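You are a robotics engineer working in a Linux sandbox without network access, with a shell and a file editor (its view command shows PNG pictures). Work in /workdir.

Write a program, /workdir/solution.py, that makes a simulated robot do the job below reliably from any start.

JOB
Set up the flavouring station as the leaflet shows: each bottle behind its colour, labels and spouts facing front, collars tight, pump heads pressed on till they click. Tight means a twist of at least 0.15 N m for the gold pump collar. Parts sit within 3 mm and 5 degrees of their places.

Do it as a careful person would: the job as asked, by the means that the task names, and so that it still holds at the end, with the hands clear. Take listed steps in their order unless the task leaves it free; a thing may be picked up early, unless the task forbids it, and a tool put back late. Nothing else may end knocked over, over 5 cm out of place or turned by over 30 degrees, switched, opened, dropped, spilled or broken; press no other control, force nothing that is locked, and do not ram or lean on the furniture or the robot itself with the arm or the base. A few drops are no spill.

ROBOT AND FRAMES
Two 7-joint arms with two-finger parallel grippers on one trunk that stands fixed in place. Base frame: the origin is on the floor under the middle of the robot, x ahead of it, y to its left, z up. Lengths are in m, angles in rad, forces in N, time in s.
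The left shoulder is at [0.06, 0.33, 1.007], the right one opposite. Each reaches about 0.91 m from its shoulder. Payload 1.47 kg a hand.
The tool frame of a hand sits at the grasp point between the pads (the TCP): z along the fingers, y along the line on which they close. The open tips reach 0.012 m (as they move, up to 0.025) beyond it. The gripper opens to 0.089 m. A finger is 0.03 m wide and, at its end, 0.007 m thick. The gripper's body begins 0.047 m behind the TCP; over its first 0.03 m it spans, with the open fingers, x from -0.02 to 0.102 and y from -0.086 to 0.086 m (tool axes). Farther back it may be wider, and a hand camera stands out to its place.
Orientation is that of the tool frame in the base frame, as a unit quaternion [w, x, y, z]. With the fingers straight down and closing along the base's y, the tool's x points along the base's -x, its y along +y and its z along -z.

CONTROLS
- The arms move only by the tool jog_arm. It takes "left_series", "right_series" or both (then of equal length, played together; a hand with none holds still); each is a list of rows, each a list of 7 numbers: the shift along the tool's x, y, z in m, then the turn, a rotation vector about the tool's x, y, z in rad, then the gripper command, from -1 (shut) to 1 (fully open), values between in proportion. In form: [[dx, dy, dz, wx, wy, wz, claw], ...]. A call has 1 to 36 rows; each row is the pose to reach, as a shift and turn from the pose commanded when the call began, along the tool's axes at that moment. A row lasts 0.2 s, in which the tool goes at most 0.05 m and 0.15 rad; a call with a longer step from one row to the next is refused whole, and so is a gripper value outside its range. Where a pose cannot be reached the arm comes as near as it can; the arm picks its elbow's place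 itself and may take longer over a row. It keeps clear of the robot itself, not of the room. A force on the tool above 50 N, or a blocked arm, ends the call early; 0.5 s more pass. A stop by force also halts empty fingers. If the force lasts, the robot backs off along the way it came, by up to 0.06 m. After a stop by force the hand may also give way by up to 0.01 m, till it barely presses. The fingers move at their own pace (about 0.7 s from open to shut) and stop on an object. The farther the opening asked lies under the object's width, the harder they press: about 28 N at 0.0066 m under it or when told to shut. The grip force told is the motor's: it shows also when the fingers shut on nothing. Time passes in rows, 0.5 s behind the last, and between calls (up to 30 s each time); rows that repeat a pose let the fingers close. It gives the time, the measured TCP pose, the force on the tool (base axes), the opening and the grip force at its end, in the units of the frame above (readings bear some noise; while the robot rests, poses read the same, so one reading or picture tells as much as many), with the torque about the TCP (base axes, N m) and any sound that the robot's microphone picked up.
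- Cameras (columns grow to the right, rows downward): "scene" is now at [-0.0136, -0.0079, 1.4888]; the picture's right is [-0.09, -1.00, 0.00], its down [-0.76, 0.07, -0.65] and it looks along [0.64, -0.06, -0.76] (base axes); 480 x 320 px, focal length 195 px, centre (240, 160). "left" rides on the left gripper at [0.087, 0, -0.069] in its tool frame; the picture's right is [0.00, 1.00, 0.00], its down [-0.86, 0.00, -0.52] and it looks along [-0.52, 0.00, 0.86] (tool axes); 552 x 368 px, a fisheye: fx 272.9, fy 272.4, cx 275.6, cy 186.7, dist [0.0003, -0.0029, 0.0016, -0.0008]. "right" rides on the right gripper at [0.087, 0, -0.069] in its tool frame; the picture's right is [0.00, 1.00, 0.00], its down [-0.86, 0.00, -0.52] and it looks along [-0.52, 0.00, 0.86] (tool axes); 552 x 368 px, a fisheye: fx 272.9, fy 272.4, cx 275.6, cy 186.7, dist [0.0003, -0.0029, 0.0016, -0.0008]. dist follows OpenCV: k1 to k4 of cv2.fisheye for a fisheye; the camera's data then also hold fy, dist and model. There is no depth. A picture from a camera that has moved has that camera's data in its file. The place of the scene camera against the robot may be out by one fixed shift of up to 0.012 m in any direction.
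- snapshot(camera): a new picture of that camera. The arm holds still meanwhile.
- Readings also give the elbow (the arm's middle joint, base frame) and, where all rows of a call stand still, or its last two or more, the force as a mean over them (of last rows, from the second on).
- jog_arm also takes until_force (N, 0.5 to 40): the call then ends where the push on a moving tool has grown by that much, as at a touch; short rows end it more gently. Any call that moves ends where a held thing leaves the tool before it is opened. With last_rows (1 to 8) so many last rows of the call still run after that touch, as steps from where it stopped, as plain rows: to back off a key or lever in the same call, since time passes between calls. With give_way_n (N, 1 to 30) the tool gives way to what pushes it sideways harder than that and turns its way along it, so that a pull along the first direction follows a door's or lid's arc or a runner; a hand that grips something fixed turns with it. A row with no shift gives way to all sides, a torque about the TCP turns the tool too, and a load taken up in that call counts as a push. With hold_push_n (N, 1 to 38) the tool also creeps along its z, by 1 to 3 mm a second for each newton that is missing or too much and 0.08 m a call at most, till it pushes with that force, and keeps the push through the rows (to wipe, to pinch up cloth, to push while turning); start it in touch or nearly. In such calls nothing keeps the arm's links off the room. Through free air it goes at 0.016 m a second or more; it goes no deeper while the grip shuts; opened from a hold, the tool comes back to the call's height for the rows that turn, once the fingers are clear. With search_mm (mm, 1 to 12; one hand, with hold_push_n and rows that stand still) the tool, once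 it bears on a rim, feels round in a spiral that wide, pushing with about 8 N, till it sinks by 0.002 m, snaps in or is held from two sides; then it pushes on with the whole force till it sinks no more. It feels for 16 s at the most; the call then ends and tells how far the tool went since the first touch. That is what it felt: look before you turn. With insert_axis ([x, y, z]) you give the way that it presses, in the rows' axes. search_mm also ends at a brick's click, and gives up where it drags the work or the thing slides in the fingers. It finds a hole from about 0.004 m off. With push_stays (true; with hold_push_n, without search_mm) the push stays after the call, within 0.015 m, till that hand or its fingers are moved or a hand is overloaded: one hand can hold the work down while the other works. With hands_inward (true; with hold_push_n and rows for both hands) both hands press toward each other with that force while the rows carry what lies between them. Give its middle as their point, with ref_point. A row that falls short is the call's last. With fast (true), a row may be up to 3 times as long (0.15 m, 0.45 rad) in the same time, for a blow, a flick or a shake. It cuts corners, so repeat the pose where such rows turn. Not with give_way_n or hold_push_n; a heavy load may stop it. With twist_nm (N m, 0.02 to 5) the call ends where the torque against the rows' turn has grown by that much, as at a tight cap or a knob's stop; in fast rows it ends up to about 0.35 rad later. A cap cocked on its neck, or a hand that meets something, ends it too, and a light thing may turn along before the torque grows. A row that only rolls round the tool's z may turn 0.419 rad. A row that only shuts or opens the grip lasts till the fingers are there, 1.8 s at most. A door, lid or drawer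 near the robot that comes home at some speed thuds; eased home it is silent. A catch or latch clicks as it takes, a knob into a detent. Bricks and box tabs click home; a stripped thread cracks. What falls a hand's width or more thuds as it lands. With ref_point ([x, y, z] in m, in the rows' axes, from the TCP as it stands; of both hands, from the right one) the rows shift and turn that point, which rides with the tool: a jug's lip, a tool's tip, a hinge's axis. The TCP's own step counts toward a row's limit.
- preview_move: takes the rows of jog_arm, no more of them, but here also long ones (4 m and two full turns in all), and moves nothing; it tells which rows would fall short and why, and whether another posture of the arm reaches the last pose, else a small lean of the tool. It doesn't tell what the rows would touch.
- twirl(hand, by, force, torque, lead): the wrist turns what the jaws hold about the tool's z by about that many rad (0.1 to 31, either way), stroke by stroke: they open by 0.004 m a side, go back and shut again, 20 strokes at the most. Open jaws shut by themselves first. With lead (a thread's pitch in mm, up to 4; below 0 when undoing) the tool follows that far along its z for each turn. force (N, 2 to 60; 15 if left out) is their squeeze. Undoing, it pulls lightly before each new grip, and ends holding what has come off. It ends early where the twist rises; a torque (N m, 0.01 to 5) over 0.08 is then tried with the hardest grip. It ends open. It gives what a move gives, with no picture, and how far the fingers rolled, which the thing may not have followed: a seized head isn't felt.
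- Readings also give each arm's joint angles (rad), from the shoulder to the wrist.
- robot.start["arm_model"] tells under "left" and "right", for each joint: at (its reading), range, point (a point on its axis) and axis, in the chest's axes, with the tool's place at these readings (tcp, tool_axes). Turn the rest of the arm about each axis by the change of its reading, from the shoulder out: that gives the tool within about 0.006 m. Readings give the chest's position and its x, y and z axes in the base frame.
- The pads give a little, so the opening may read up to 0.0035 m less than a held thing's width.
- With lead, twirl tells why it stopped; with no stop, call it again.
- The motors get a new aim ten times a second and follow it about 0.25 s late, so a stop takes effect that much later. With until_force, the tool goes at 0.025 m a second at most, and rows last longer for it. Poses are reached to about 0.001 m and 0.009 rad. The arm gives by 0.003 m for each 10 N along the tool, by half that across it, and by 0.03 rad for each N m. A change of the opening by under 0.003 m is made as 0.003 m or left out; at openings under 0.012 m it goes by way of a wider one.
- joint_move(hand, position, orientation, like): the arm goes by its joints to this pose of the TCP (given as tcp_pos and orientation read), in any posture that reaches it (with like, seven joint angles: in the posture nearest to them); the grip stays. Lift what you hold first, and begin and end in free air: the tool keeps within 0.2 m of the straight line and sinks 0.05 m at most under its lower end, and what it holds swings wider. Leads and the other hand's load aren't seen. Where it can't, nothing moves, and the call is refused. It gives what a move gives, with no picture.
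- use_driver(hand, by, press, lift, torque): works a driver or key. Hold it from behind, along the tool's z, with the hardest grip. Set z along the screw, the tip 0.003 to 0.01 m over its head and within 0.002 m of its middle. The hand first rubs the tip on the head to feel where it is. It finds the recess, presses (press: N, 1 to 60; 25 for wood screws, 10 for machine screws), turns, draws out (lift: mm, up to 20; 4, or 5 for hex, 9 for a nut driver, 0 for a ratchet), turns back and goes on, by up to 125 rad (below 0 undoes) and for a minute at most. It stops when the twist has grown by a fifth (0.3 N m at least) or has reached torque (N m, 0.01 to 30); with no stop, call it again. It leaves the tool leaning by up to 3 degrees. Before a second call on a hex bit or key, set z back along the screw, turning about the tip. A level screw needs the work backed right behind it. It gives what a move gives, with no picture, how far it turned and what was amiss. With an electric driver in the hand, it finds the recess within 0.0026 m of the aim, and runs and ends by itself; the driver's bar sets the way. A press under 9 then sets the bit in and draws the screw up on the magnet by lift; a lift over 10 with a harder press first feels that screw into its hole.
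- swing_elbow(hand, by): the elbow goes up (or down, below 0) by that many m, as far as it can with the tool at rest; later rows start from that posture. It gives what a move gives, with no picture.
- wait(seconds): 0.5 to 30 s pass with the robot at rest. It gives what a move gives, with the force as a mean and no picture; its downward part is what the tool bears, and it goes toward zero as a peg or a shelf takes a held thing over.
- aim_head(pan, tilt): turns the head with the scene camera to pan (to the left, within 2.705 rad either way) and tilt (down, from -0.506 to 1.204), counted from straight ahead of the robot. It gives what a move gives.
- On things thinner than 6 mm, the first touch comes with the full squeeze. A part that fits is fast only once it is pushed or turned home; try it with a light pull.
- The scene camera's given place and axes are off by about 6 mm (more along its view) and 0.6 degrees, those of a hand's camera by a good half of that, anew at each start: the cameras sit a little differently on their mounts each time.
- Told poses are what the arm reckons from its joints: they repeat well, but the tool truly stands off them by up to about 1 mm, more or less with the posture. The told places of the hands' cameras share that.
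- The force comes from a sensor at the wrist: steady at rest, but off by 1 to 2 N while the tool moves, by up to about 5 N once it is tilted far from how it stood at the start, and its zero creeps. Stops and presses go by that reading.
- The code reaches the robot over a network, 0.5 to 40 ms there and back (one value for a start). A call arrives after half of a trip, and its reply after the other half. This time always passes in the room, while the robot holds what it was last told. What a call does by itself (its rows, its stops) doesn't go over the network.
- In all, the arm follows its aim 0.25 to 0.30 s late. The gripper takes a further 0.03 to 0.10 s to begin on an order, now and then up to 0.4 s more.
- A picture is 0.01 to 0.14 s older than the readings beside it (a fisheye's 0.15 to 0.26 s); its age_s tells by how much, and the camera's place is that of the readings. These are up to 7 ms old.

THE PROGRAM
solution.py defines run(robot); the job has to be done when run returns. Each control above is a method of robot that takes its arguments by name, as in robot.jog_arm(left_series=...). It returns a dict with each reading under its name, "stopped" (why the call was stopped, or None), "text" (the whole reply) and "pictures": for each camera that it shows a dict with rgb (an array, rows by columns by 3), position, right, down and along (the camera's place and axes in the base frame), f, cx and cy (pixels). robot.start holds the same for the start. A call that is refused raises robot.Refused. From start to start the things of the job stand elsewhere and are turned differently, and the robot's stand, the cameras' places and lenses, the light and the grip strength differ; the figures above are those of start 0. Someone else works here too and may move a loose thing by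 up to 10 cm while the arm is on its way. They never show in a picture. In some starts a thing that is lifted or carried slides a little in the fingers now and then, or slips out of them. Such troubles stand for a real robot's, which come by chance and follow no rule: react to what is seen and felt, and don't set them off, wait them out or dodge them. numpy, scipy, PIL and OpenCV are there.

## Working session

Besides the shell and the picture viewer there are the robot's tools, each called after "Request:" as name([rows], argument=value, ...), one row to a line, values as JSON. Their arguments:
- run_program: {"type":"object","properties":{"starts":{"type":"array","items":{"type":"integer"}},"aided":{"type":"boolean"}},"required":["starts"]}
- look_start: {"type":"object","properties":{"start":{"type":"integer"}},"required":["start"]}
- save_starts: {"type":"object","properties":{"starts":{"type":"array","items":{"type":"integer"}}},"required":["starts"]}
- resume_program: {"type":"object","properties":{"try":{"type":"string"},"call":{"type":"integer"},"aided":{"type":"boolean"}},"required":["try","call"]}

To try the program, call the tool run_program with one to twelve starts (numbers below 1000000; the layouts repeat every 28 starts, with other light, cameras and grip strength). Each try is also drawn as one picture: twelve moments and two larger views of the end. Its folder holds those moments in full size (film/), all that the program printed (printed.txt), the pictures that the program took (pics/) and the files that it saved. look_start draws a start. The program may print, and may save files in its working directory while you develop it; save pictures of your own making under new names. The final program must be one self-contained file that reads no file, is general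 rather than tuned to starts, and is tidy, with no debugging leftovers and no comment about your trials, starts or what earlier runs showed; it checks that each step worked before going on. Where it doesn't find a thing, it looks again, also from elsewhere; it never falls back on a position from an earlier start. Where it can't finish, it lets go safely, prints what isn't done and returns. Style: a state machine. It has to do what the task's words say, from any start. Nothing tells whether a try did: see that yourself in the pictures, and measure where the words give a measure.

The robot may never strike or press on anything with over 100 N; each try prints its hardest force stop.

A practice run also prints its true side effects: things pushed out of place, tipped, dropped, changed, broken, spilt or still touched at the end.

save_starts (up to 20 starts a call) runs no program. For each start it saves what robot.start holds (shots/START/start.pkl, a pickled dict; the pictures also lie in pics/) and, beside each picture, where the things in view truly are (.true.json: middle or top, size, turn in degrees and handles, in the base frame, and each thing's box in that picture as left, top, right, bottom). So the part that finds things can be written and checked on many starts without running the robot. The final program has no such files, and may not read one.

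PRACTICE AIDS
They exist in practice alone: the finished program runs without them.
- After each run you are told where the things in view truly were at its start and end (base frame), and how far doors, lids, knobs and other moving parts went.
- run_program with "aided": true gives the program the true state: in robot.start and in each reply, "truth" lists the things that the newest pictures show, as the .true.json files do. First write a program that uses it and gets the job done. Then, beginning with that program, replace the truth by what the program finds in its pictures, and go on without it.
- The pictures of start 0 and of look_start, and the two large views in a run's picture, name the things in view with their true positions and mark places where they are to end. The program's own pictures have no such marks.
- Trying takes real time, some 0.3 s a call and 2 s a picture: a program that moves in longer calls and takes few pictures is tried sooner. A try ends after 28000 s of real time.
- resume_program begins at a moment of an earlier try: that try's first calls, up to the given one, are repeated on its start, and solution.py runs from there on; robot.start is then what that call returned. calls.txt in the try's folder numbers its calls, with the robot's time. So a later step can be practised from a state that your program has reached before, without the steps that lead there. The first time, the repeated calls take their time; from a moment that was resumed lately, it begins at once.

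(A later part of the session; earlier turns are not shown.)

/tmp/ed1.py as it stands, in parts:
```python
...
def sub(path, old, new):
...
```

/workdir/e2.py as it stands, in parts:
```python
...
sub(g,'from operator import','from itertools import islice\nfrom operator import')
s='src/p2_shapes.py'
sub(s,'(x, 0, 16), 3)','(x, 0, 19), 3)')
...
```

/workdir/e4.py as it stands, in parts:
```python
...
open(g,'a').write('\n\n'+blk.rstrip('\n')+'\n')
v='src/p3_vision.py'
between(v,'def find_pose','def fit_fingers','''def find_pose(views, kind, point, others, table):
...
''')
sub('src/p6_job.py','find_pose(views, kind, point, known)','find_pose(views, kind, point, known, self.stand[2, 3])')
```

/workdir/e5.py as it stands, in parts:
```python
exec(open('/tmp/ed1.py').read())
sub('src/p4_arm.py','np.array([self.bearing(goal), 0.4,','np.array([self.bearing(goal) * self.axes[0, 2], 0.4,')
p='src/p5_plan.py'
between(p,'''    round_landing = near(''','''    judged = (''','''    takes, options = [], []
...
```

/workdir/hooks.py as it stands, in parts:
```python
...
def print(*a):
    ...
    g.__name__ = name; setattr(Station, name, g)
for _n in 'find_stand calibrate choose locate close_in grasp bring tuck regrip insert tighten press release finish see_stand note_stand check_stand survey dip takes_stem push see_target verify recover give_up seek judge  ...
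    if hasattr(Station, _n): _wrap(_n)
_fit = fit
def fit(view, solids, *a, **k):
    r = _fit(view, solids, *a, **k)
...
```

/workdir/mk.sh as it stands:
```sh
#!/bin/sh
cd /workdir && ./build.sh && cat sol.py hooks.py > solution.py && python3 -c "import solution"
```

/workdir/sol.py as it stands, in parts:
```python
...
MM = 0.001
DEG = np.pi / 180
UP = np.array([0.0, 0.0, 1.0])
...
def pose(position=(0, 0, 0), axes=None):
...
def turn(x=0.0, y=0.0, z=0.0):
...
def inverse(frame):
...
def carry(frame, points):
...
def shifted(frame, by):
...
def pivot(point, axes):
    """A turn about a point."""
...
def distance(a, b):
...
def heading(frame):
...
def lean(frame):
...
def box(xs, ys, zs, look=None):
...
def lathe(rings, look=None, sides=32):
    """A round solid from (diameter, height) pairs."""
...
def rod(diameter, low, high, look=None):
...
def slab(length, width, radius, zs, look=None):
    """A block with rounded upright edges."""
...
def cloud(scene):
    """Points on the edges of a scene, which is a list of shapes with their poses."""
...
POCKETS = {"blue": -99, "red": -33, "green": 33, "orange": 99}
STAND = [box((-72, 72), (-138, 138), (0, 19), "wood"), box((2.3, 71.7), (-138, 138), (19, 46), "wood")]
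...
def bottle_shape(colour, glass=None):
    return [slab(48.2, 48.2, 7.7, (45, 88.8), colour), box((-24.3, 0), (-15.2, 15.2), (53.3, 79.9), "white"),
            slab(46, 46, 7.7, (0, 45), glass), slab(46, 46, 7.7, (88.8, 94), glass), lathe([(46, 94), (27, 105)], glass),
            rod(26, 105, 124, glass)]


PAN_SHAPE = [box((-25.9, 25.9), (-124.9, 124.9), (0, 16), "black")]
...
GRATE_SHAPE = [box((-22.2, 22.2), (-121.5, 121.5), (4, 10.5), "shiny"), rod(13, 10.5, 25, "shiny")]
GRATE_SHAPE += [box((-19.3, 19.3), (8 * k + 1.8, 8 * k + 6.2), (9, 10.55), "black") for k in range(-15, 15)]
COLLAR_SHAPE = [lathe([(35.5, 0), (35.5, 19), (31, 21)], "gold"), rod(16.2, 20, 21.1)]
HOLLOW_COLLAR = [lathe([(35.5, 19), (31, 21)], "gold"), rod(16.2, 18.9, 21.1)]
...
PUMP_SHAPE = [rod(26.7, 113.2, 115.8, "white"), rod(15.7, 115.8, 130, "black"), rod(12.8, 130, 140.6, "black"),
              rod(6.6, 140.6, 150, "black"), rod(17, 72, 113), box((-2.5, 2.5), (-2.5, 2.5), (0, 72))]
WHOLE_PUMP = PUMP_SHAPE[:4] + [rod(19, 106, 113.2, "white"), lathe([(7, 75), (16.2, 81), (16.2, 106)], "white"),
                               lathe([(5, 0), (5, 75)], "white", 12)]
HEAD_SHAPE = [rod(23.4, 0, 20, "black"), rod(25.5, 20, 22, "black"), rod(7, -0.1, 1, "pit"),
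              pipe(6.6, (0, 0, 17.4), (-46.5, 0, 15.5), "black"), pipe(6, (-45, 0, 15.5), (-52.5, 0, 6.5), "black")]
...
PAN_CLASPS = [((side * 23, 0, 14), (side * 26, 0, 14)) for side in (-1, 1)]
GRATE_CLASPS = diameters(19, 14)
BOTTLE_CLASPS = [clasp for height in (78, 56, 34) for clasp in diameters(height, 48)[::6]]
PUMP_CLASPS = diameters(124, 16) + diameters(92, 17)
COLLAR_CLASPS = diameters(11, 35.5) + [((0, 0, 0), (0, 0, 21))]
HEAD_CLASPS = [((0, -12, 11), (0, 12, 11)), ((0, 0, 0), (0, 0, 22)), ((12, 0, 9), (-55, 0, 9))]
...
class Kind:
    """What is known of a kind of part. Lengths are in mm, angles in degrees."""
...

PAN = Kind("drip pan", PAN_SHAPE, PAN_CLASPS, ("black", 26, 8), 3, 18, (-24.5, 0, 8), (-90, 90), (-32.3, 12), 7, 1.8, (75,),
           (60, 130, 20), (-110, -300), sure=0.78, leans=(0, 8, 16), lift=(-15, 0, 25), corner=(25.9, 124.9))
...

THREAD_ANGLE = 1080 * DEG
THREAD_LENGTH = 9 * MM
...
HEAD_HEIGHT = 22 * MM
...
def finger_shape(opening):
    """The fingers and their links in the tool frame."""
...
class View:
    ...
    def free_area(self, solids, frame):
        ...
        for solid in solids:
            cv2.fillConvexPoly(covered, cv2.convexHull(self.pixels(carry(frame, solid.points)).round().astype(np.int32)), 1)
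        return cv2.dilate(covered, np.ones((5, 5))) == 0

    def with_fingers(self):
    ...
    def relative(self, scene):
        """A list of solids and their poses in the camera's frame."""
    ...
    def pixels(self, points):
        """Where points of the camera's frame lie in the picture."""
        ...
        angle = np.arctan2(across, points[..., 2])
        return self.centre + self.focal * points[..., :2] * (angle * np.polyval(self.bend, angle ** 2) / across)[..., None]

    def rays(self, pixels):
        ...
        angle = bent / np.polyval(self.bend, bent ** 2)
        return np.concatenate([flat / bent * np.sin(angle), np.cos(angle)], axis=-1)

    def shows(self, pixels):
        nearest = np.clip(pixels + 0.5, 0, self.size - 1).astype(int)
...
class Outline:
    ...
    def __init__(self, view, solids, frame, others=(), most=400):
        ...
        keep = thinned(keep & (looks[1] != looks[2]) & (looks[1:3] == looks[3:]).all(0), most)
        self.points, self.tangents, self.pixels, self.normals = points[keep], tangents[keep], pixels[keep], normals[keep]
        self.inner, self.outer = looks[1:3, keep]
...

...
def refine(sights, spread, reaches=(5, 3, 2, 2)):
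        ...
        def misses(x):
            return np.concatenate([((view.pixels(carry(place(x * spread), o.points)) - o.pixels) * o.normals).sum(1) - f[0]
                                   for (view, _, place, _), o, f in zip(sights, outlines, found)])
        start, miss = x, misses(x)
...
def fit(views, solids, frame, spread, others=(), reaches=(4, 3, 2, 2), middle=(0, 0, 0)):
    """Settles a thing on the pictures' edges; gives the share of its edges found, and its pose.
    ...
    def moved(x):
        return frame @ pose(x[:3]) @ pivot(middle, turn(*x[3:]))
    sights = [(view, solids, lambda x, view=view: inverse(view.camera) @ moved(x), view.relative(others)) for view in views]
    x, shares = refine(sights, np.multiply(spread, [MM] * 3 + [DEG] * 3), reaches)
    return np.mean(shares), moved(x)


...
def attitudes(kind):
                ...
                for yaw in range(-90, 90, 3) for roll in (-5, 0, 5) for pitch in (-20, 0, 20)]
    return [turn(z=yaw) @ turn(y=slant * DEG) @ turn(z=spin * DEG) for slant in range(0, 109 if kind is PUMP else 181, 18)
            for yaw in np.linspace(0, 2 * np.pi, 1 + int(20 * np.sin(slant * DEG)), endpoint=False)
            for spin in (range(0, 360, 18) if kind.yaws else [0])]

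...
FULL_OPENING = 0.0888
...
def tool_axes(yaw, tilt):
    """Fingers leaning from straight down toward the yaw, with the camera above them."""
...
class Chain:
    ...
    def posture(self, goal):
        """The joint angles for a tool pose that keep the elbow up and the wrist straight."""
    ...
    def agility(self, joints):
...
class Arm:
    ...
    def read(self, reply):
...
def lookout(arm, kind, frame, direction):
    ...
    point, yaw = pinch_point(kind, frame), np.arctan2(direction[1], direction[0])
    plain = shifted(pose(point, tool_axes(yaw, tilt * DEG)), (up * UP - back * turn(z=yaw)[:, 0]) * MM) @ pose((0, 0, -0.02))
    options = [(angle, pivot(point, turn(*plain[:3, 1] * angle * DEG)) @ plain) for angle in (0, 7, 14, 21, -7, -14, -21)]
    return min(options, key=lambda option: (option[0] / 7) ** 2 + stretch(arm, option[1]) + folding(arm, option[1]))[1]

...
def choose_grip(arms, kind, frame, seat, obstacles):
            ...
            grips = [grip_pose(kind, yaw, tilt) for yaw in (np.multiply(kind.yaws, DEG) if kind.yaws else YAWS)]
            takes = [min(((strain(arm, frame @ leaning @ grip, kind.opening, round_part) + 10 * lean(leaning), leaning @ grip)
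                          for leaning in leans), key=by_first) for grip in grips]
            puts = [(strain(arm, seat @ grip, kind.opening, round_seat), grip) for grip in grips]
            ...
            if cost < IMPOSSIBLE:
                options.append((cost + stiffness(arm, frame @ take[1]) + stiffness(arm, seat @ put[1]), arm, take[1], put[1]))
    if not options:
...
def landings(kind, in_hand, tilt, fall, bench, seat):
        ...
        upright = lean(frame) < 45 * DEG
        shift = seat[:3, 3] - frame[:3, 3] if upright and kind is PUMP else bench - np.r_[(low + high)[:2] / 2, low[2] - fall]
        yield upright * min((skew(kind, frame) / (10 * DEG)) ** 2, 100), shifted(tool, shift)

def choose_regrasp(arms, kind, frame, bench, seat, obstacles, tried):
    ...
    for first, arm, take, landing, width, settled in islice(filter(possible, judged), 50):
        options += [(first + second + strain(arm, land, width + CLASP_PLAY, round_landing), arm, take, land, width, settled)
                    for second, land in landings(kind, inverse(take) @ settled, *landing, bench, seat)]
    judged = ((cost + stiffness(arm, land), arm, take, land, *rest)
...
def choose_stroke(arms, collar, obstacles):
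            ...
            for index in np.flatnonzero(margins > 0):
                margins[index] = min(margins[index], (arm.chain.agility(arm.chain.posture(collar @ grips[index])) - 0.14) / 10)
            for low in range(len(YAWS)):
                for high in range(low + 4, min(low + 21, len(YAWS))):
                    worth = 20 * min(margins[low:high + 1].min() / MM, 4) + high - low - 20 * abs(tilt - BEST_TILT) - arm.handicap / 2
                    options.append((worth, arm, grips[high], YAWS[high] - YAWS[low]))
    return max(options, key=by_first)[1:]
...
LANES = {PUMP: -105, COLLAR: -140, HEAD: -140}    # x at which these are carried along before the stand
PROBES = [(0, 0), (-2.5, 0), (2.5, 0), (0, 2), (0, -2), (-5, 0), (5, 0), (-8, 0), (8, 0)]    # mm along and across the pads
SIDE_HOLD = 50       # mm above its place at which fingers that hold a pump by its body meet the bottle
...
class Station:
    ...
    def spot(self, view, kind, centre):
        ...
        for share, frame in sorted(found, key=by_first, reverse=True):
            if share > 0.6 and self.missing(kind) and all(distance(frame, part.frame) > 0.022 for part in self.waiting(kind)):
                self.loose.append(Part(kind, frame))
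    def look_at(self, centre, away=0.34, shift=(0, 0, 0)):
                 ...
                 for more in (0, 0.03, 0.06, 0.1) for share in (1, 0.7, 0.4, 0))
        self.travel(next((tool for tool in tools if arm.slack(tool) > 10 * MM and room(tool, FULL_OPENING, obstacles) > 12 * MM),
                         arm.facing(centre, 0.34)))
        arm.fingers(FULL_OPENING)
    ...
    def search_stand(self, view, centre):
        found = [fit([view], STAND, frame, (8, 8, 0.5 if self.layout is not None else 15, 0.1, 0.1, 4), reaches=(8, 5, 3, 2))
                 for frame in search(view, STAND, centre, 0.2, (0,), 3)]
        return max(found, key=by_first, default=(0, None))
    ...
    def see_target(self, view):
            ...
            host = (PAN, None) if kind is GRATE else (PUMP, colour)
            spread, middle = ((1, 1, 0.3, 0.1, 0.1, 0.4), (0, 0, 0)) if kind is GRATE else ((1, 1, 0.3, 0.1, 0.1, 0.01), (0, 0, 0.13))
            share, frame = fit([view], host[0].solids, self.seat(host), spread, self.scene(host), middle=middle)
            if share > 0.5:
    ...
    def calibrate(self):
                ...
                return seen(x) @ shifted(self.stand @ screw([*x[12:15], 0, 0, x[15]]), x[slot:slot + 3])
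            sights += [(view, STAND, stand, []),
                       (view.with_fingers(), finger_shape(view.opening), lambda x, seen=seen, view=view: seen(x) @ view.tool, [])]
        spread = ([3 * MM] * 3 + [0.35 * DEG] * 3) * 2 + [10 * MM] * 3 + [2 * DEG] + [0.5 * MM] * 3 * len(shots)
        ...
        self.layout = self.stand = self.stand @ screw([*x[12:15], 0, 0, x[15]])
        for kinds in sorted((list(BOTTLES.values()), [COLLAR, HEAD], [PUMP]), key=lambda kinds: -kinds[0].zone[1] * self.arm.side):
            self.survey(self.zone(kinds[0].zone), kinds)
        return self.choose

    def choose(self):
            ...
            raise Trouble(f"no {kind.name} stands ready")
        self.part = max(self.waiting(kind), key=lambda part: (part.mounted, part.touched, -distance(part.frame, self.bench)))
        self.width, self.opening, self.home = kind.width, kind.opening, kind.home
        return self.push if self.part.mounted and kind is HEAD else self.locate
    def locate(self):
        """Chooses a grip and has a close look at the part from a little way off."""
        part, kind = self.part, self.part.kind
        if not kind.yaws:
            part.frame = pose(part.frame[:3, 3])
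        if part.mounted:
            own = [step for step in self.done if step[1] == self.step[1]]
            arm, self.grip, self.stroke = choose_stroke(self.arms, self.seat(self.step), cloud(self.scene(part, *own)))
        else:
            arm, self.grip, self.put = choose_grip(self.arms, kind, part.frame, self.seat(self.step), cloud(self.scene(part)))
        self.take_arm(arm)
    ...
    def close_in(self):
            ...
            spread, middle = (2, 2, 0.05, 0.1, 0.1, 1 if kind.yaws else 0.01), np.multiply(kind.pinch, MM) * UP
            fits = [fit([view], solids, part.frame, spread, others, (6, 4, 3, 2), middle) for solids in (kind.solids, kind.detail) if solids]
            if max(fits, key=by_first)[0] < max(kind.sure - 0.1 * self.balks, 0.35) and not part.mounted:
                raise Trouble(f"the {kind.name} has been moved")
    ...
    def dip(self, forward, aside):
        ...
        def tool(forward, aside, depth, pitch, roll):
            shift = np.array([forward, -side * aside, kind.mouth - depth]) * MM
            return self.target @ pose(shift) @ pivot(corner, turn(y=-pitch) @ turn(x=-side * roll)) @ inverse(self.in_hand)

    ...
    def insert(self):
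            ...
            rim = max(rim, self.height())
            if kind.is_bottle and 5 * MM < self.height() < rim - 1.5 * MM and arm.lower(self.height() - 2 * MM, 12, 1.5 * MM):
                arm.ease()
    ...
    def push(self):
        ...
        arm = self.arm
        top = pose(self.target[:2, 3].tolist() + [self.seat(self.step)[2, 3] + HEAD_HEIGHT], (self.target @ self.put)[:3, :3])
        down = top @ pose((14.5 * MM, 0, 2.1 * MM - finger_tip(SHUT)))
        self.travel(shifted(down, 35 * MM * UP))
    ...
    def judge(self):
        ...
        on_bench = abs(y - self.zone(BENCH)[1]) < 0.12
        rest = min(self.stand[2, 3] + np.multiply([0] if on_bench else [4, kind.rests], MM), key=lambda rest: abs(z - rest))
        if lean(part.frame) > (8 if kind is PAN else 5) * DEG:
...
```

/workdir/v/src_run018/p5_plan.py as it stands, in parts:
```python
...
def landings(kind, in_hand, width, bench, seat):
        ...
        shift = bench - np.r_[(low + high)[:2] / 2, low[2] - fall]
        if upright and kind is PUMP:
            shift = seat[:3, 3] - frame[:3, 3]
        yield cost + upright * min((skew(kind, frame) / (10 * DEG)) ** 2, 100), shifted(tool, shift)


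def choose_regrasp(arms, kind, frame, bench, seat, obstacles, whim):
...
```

```bash
cd /workdir && ls /tmp/ed1.py && cat > /tmp/t1.py <<'E'
exec(open('/tmp/ed1.py').read())
p2,p3,p5,p6=('src/p2_shapes.py','src/p3_vision.py','src/p5_plan.py','src/p6_job.py')
sub(p2,'''             slab(46, 46, 7.7, (0, 45), glass), slab(46, 46, 7.7, (88.8, 94), glass), lathe([(46, 94), (27, 105)], glass),
            rod(26, 105, 124, glass)]'''[1:],'''            slab(46, 46, 7.7, (0, 45), glass), slab(46, 46, 7.7, (88.8, 94), glass),
            lathe([(46, 94), (27, 105)], glass), rod(26, 105, 124, glass)]''')
s=open(p2).read(); a=s.index('PAN = Kind('); b=s.index('THREAD_ANGLE =')
s=s[:a]+'''PAN = Kind("drip pan", PAN_SHAPE, PAN_CLASPS, patch=("black", 26, 8),
           width=3, opening=18, pinch=(-24.5, 0, 8), yaws=(-90, 90), leans=(0, 8, 16), lift=(-15, 0, 25),
           seat=(-32.3, 12), mouth=7, home=1.8, approach=(75,), corner=(25.9, 124.9),
           standoff=(60, 130, 20), zone=(-110, -300), sure=0.78)
GRATE = Kind("grate", GRATE_SHAPE, GRATE_CLASPS, patch=("ribbed", 22, 8),
             width=14, opening=34, pinch=(0, 0, 13), yaws=tuple(range(-45, 46, 5)),
             seat=(-32.3, 16), mouth=12, home=3, approach=(62,), corner=(22, 121),
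             standoff=(50, 75, 20), zone=(-200, -270), rests=11, afar=[box((-22, 22), (-121, 121), (4, 10.5), "ribbed")])
BOTTLES = {colour: Kind(f"{colour} bottle", bottle_shape(colour), BOTTLE_CLASPS, patch=(colour, 26, 67),
                        width=48, opening=57, pinch=(0, 0, 76), yaws=(0,),
                        seat=(38, 12), mouth=34, home=28, approach=(60,),
                        standoff=(120, 65, 35), zone=(-60, 300), found=0.48, detail=bottle_shape(colour, "shiny"))
           for colour in POCKETS}
PUMP = Kind("pump", PUMP_SHAPE, PUMP_CLASPS, patch=("black", 10, 128),
            width=16, opening=40, pinch=(0, 0, 118.5), yaws=(), lift=(0, 0, 60),
            seat=(38, 24), mouth=112, home=24, approach=(60,),
            standoff=(45, 50, 25), zone=(-30, -300), found=0.56, detail=WHOLE_PUMP)
COLLAR = Kind("collar", COLLAR_SHAPE, COLLAR_CLASPS, patch=("gold", 17, 10),
              width=35, opening=48, pinch=(0, 0, 8.5), yaws=(),
              seat=(38, 131), mouth=43, home=19, approach=(100, 40),
              standoff=(45, 50, 20), zone=(-140, 300), detail=HOLLOW_COLLAR)
HEAD = Kind("head", HEAD_SHAPE, HEAD_CLASPS, patch=("black", 13, 11),
            width=24, opening=38, pinch=(0, 0, 4), yaws=tuple(range(-15, 16, 5)),
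            seat=(38, 171), mouth=3, home=19, approach=(100, 40),
            standoff=(60, 50, 20), zone=(-170, 300))

'''+s[b:]
s=s.replace('''zone=(-200, -270), rests=11, afar=[box((-22, 22), (-121, 121), (4, 10.5), "ribbed")])''','''zone=(-200, -270), rests=11, afar=PLAIN_GRATE)''')
s=s.replace('''COLLAR_SHAPE = [''','''PLAIN_GRATE = [box((-22, 22), (-121, 121), (4, 10.5), "ribbed")]
COLLAR_SHAPE = [''')
open(p2,'w').write(s)
sub(p3,'''            cv2.fillConvexPoly(covered, cv2.convexHull(self.pixels(carry(frame, solid.points)).round().astype(np.int32)), 1)''',
'''            pixels = self.pixels(carry(frame, solid.points)).round().astype(np.int32)
            cv2.fillConvexPoly(covered, cv2.convexHull(pixels), 1)''')
sub(p3,'''        return self.centre + self.focal * points[..., :2] * (angle * np.polyval(self.bend, angle ** 2) / across)[..., None]''',
'''        scale = angle * np.polyval(self.bend, angle ** 2) / across
        return self.centre + self.focal * points[..., :2] * scale[..., None]''')
sub(p3,'''        self.points, self.tangents, self.pixels, self.normals = points[keep], tangents[keep], pixels[keep], normals[keep]''',
'''        self.points, self.tangents = points[keep], tangents[keep]
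        self.pixels, self.normals = pixels[keep], normals[keep]''')
sub(p3,'''            return np.concatenate([((view.pixels(carry(place(x * spread), o.points)) - o.pixels) * o.normals).sum(1) - f[0]
                                   for (view, _, place, _), o, f in zip(sights, outlines, found)])''',
'''            return np.concatenate([
                ((view.pixels(carry(place(x * spread), marks.points)) - marks.pixels) * marks.normals).sum(1) - offsets
                for (view, _, place, _), marks, (offsets, _) in zip(sights, outlines, found)])''')
sub(p3,'''    sights = [(view, solids, lambda x, view=view: inverse(view.camera) @ moved(x), view.relative(others)) for view in views]''',
'''    sights = [(view, solids, lambda x, view=view: inverse(view.camera) @ moved(x), view.relative(others))
              for view in views]''')
sub(p3,'''    return [turn(z=yaw) @ turn(y=slant * DEG) @ turn(z=spin * DEG) for slant in range(0, 109 if kind is PUMP else 181, 18)
''','''    return [turn(z=yaw) @ turn(y=slant * DEG) @ turn(z=spin * DEG)
            for slant in range(0, 109 if kind is PUMP else 181, 18)
''')
sub(p5,'''    plain = shifted(pose(point, tool_axes(yaw, tilt * DEG)), (up * UP - back * turn(z=yaw)[:, 0]) * MM) @ pose((0, 0, -0.02))
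    options = [(angle, pivot(point, turn(*plain[:3, 1] * angle * DEG)) @ plain) for angle in (0, 7, 14, 21, -7, -14, -21)]
''','''    plain = pose(point + (up * UP - back * turn(z=yaw)[:, 0]) * MM, tool_axes(yaw, tilt * DEG)) @ pose((0, 0, -0.02))
    options = [(angle, pivot(point, turn(*plain[:3, 1] * angle * DEG)) @ plain)
               for angle in (0, 7, 14, 21, -7, -14, -21)]
''')
sub(p5,'''            takes = [min(((strain(arm, frame @ leaning @ grip, kind.opening, round_part) + 10 * lean(leaning), leaning @ grip)
                          for leaning in leans), key=by_first) for grip in grips]''',
'''            takes = [min(((strain(arm, frame @ leaning @ grip, kind.opening, round_part) + 10 * lean(leaning),
                           leaning @ grip) for leaning in leans), key=by_first) for grip in grips]''')
sub(p5,'''                options.append((cost + stiffness(arm, frame @ take[1]) + stiffness(arm, seat @ put[1]), arm, take[1], put[1]))''',
'''                cost += stiffness(arm, frame @ take[1]) + stiffness(arm, seat @ put[1])
                options.append((cost, arm, take[1], put[1]))''')
sub(p5,'''        shift = seat[:3, 3] - frame[:3, 3] if upright and kind is PUMP else bench - np.r_[(low + high)[:2] / 2, low[2] - fall]
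''','''        if upright and kind is PUMP:
            shift = seat[:3, 3] - frame[:3, 3]
        else:
            shift = bench - np.r_[(low + high)[:2] / 2, low[2] - fall]
''')
sub(p5,'''        options += [(first + second + strain(arm, land, width + CLASP_PLAY, round_landing), arm, take, land, width, settled)
                    for second, land in landings(kind, inverse(take) @ settled, *landing, bench, seat)]''',
'''        for second, land in landings(kind, inverse(take) @ settled, *landing, bench, seat):
            cost = first + second + strain(arm, land, width + CLASP_PLAY, round_landing)
            options.append((cost, arm, take, land, width, settled))''')
sub(p5,'''                margins[index] = min(margins[index], (arm.chain.agility(arm.chain.posture(collar @ grips[index])) - 0.14) / 10)''',
'''                agility = arm.chain.agility(arm.chain.posture(collar @ grips[index]))
                margins[index] = min(margins[index], (agility - 0.14) / 10)''')
sub(p5,'''                    worth = 20 * min(margins[low:high + 1].min() / MM, 4) + high - low - 20 * abs(tilt - BEST_TILT) - arm.handicap / 2
                    options.append((worth, arm,''','''                    worth = 20 * min(margins[low:high + 1].min() / MM, 4) + high - low - 20 * abs(tilt - BEST_TILT)
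                    options.append((worth - arm.handicap / 2, arm,''')
sub(p6,'''PROBES = [(0, 0), (-2.5, 0), (2.5, 0), (0, 2), (0, -2), (-5, 0), (5, 0), (-8, 0), (8, 0)]    # mm along and across the pads''',
'''PROBES = [(0, 0), (-2.5, 0), (2.5, 0), (0, 2), (0, -2), (-5, 0), (5, 0), (-8, 0), (8, 0)]    # mm ahead and aside''')
sub(p6,'''            if share > 0.6 and self.missing(kind) and all(distance(frame, part.frame) > 0.022 for part in self.waiting(kind)):''',
'''            new = all(distance(frame, part.frame) > 0.022 for part in self.waiting(kind))
            if share > 0.6 and new and self.missing(kind):''')
sub(p6,'''        self.travel(next((tool for tool in tools if arm.slack(tool) > 10 * MM and room(tool, FULL_OPENING, obstacles) > 12 * MM),
                         arm.facing(centre, 0.34)))''','''        free = (tool for tool in tools if arm.slack(tool) > 10 * MM and room(tool, FULL_OPENING, obstacles) > 12 * MM)
        self.travel(next(free, arm.facing(centre, 0.34)))''')
sub(p6,'''        found = [fit([view], STAND, frame, (8, 8, 0.5 if self.layout is not None else 15, 0.1, 0.1, 4), reaches=(8, 5, 3, 2))
''','''        spread = (8, 8, 15 if self.layout is None else 0.5, 0.1, 0.1, 4)
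        found = [fit([view], STAND, frame, spread, reaches=(8, 5, 3, 2))
''')
sub(p6,'''            spread, middle = ((1, 1, 0.3, 0.1, 0.1, 0.4), (0, 0, 0)) if kind is GRATE else ((1, 1, 0.3, 0.1, 0.1, 0.01), (0, 0, 0.13))
''','''            play, height = (0.4, 0) if kind is GRATE else (0.01, 0.13)
            spread, middle = (1, 1, 0.3, 0.1, 0.1, play), height * UP
''')
sub(p6,'''            sights += [(view, STAND, stand, []),
                       (view.with_fingers(), finger_shape(view.opening), lambda x, seen=seen, view=view: seen(x) @ view.tool, [])]''',
'''
            def hand(x, seen=seen, view=view):
                return seen(x) @ view.tool
            sights += [(view, STAND, stand, []), (view.with_fingers(), finger_shape(view.opening), hand, [])]''')
sub(p6,'''        for kinds in sorted((list(BOTTLES.values()), [COLLAR, HEAD], [PUMP]), key=lambda kinds: -kinds[0].zone[1] * self.arm.side):
            self.survey(self.zone(kinds[0].zone), kinds)
        return self.choose
''','''        return self.take_stock

    def take_stock(self):
        """Looks over both trays, first on the side of the hand that is out already."""
        groups = (list(BOTTLES.values()), [COLLAR, HEAD], [PUMP])
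        for kinds in sorted(groups, key=lambda kinds: -kinds[0].zone[1] * self.arm.side):
            self.survey(self.zone(kinds[0].zone), kinds)
        return self.choose
''')
sub(p6,'''        self.part = max(self.waiting(kind), key=lambda part: (part.mounted, part.touched, -distance(part.frame, self.bench)))''',
'''        self.part = max(self.waiting(kind),
                        key=lambda part: (part.mounted, part.touched, -distance(part.frame, self.bench)))''')
sub(p6,'''        if part.mounted:
            own = [step for step in self.done if step[1] == self.step[1]]
            arm, self.grip, self.stroke = choose_stroke(self.arms, self.seat(self.step), cloud(self.scene(part, *own)))
        else:
            arm, self.grip, self.put = choose_grip(self.arms, kind, part.frame, self.seat(self.step), cloud(self.scene(part)))''',
'''        if part.mounted:
            own = [step for step in self.done if step[1] == self.step[1]]
            arm, self.grip, self.stroke = choose_stroke(self.arms, seat, cloud(self.scene(part, *own)))
        else:
            arm, self.grip, self.put = choose_grip(self.arms, kind, part.frame, seat, cloud(self.scene(part)))''')
sub(p6,'''        """Chooses a grip and has a close look at the part from a little way off."""
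        part, kind = self.part, self.part.kind''','''        """Chooses a grip and has a close look at the part from a little way off."""
        part, kind, seat = self.part, self.part.kind, self.seat(self.step)''')
sub(p6,'''            fits = [fit([view], solids, part.frame, spread, others, (6, 4, 3, 2), middle) for solids in (kind.solids, kind.detail) if solids]''',
'''            fits = [fit([view], solids, part.frame, spread, others, (6, 4, 3, 2), middle)
                    for solids in (kind.solids, kind.detail) if solids]''')
sub(p6,'''            return self.target @ pose(shift) @ pivot(corner, turn(y=-pitch) @ turn(x=-side * roll)) @ inverse(self.in_hand)''',
'''            dipped = pivot(corner, turn(y=-pitch) @ turn(x=-side * roll))
            return self.target @ pose(shift) @ dipped @ inverse(self.in_hand)''')
sub(p6,'''            if kind.is_bottle and 5 * MM < self.height() < rim - 1.5 * MM and arm.lower(self.height() - 2 * MM, 12, 1.5 * MM):''',
'''            rubs = kind.is_bottle and 5 * MM < self.height() < rim - 1.5 * MM
            if rubs and arm.lower(self.height() - 2 * MM, 12, 1.5 * MM):''')
sub(p6,'''        top = pose(self.target[:2, 3].tolist() + [self.seat(self.step)[2, 3] + HEAD_HEIGHT], (self.target @ self.put)[:3, :3])
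        down = top @ pose(''','''        top = np.r_[self.target[:2, 3], self.seat(self.step)[2, 3] + HEAD_HEIGHT]
        down = pose(top, (self.target @ self.put)[:3, :3]) @ pose(''')
sub(p6,'''        rest = min(self.stand[2, 3] + np.multiply([0] if on_bench else [4, kind.rests], MM), key=lambda rest: abs(z - rest))''',
'''        levels = self.stand[2, 3] + np.multiply([0] if on_bench else [4, kind.rests], MM)
        rest = min(levels, key=lambda level: abs(z - level))''')
E
python3 /tmp/t1.py && cp sol.py /tmp/sol_old.py && ./build.sh && awk 'length>120{print FILENAME":"FNR": "$0}' src/*.py; cat > /tmp/cmpk.py <<'E'
import sys; sys.path[:0]=['/tmp','/workdir']
import sol_old as A, sol as B, dataclasses, numpy as np
for a,b in zip([A.PAN,A.GRATE,A.PUMP,A.COLLAR,A.HEAD,*A.BOTTLES.values()],[B.PAN,B.GRATE,B.PUMP,B.COLLAR,B.HEAD,*B.BOTTLES.values()]):
    for f in dataclasses.fields(a):
        x,y=getattr(a,f.name),getattr(b,f.name)
        if f.name in('solids','afar','detail'): ok=(x is None and y is None) or (len(x)==len(y) and all(np.array_equal(p.corners,q.corners) and p.look==q.look for p,q in zip(x,y)))
        elif f.name=='clasps': ok=np.allclose(x,y)
        else: ok=x==y
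        if not ok: print('DIFF',a.name,f.name,x,y)
print('compared')
E
python3 /tmp/cmpk.py
```

```text
/tmp/ed1.py
compared
```

```bash
cd /workdir && python3 - <<'E'
s=open('hooks.py').read()
s=s.replace("'find_stand calibrate choose","'find_stand calibrate take_stock choose")
s=s.replace("_fit = fit\n",'''_finish = Station.finish
def finish(s):
    out = []; _ST['state'] = 'audit'
    for c in reversed(POCKETS):
        step = (HEAD, c); seat = s.seat(step); V = s.look_twice(HEAD, carry(seat, (-0.015, 0, 0.015)), 0.19)
        sh, F = _fit(V, HEAD.solids, seat, (1.5, 1.5, 3, 1, 1, 8), s.scene(step), (5, 4, 3, 2, 2))
        out.append('%s %.2f dz %+.1f yaw %+.1f' % (c[0], sh, (F - seat)[2, 3] * 1e3, heading(F) / DEG))
    print(' | '.join(out)); return _finish(s)
if globals().get('AUDIT', True): Station.finish = finish
_fit = fit
''')
open('hooks.py','w').write(s)
E
./mk.sh && OMP_NUM_THREADS=1 timeout 500 python3 mock.py 5 2>&1 | tail -5; OMP_NUM_THREADS=1 timeout 60 python3 s3.py 2>&1 | tail -3; cp -r src v/src_run023
```

```text
5 [0.69 0.1 ] gt 0 done 18 calls 787 hops 300 elbow out 0.14 r21 r15 l20 l20 l20 l20 l20 l30 r30 r25 l20 r30/100 l20 l20/100 l20 l20/100 l20 l20/100 l25 l20 l20 l20
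    rng=np.random.default_rng(int(sys.argv[1]))
                                  ~~~~~~~~^^^
IndexError: list index out of range
```

```bash
cd /workdir && OMP_NUM_THREADS=1 timeout 100 python3 s3.py 0 2>&1 | tail -4 | cut -c1-200
```

```text
(no output)
```

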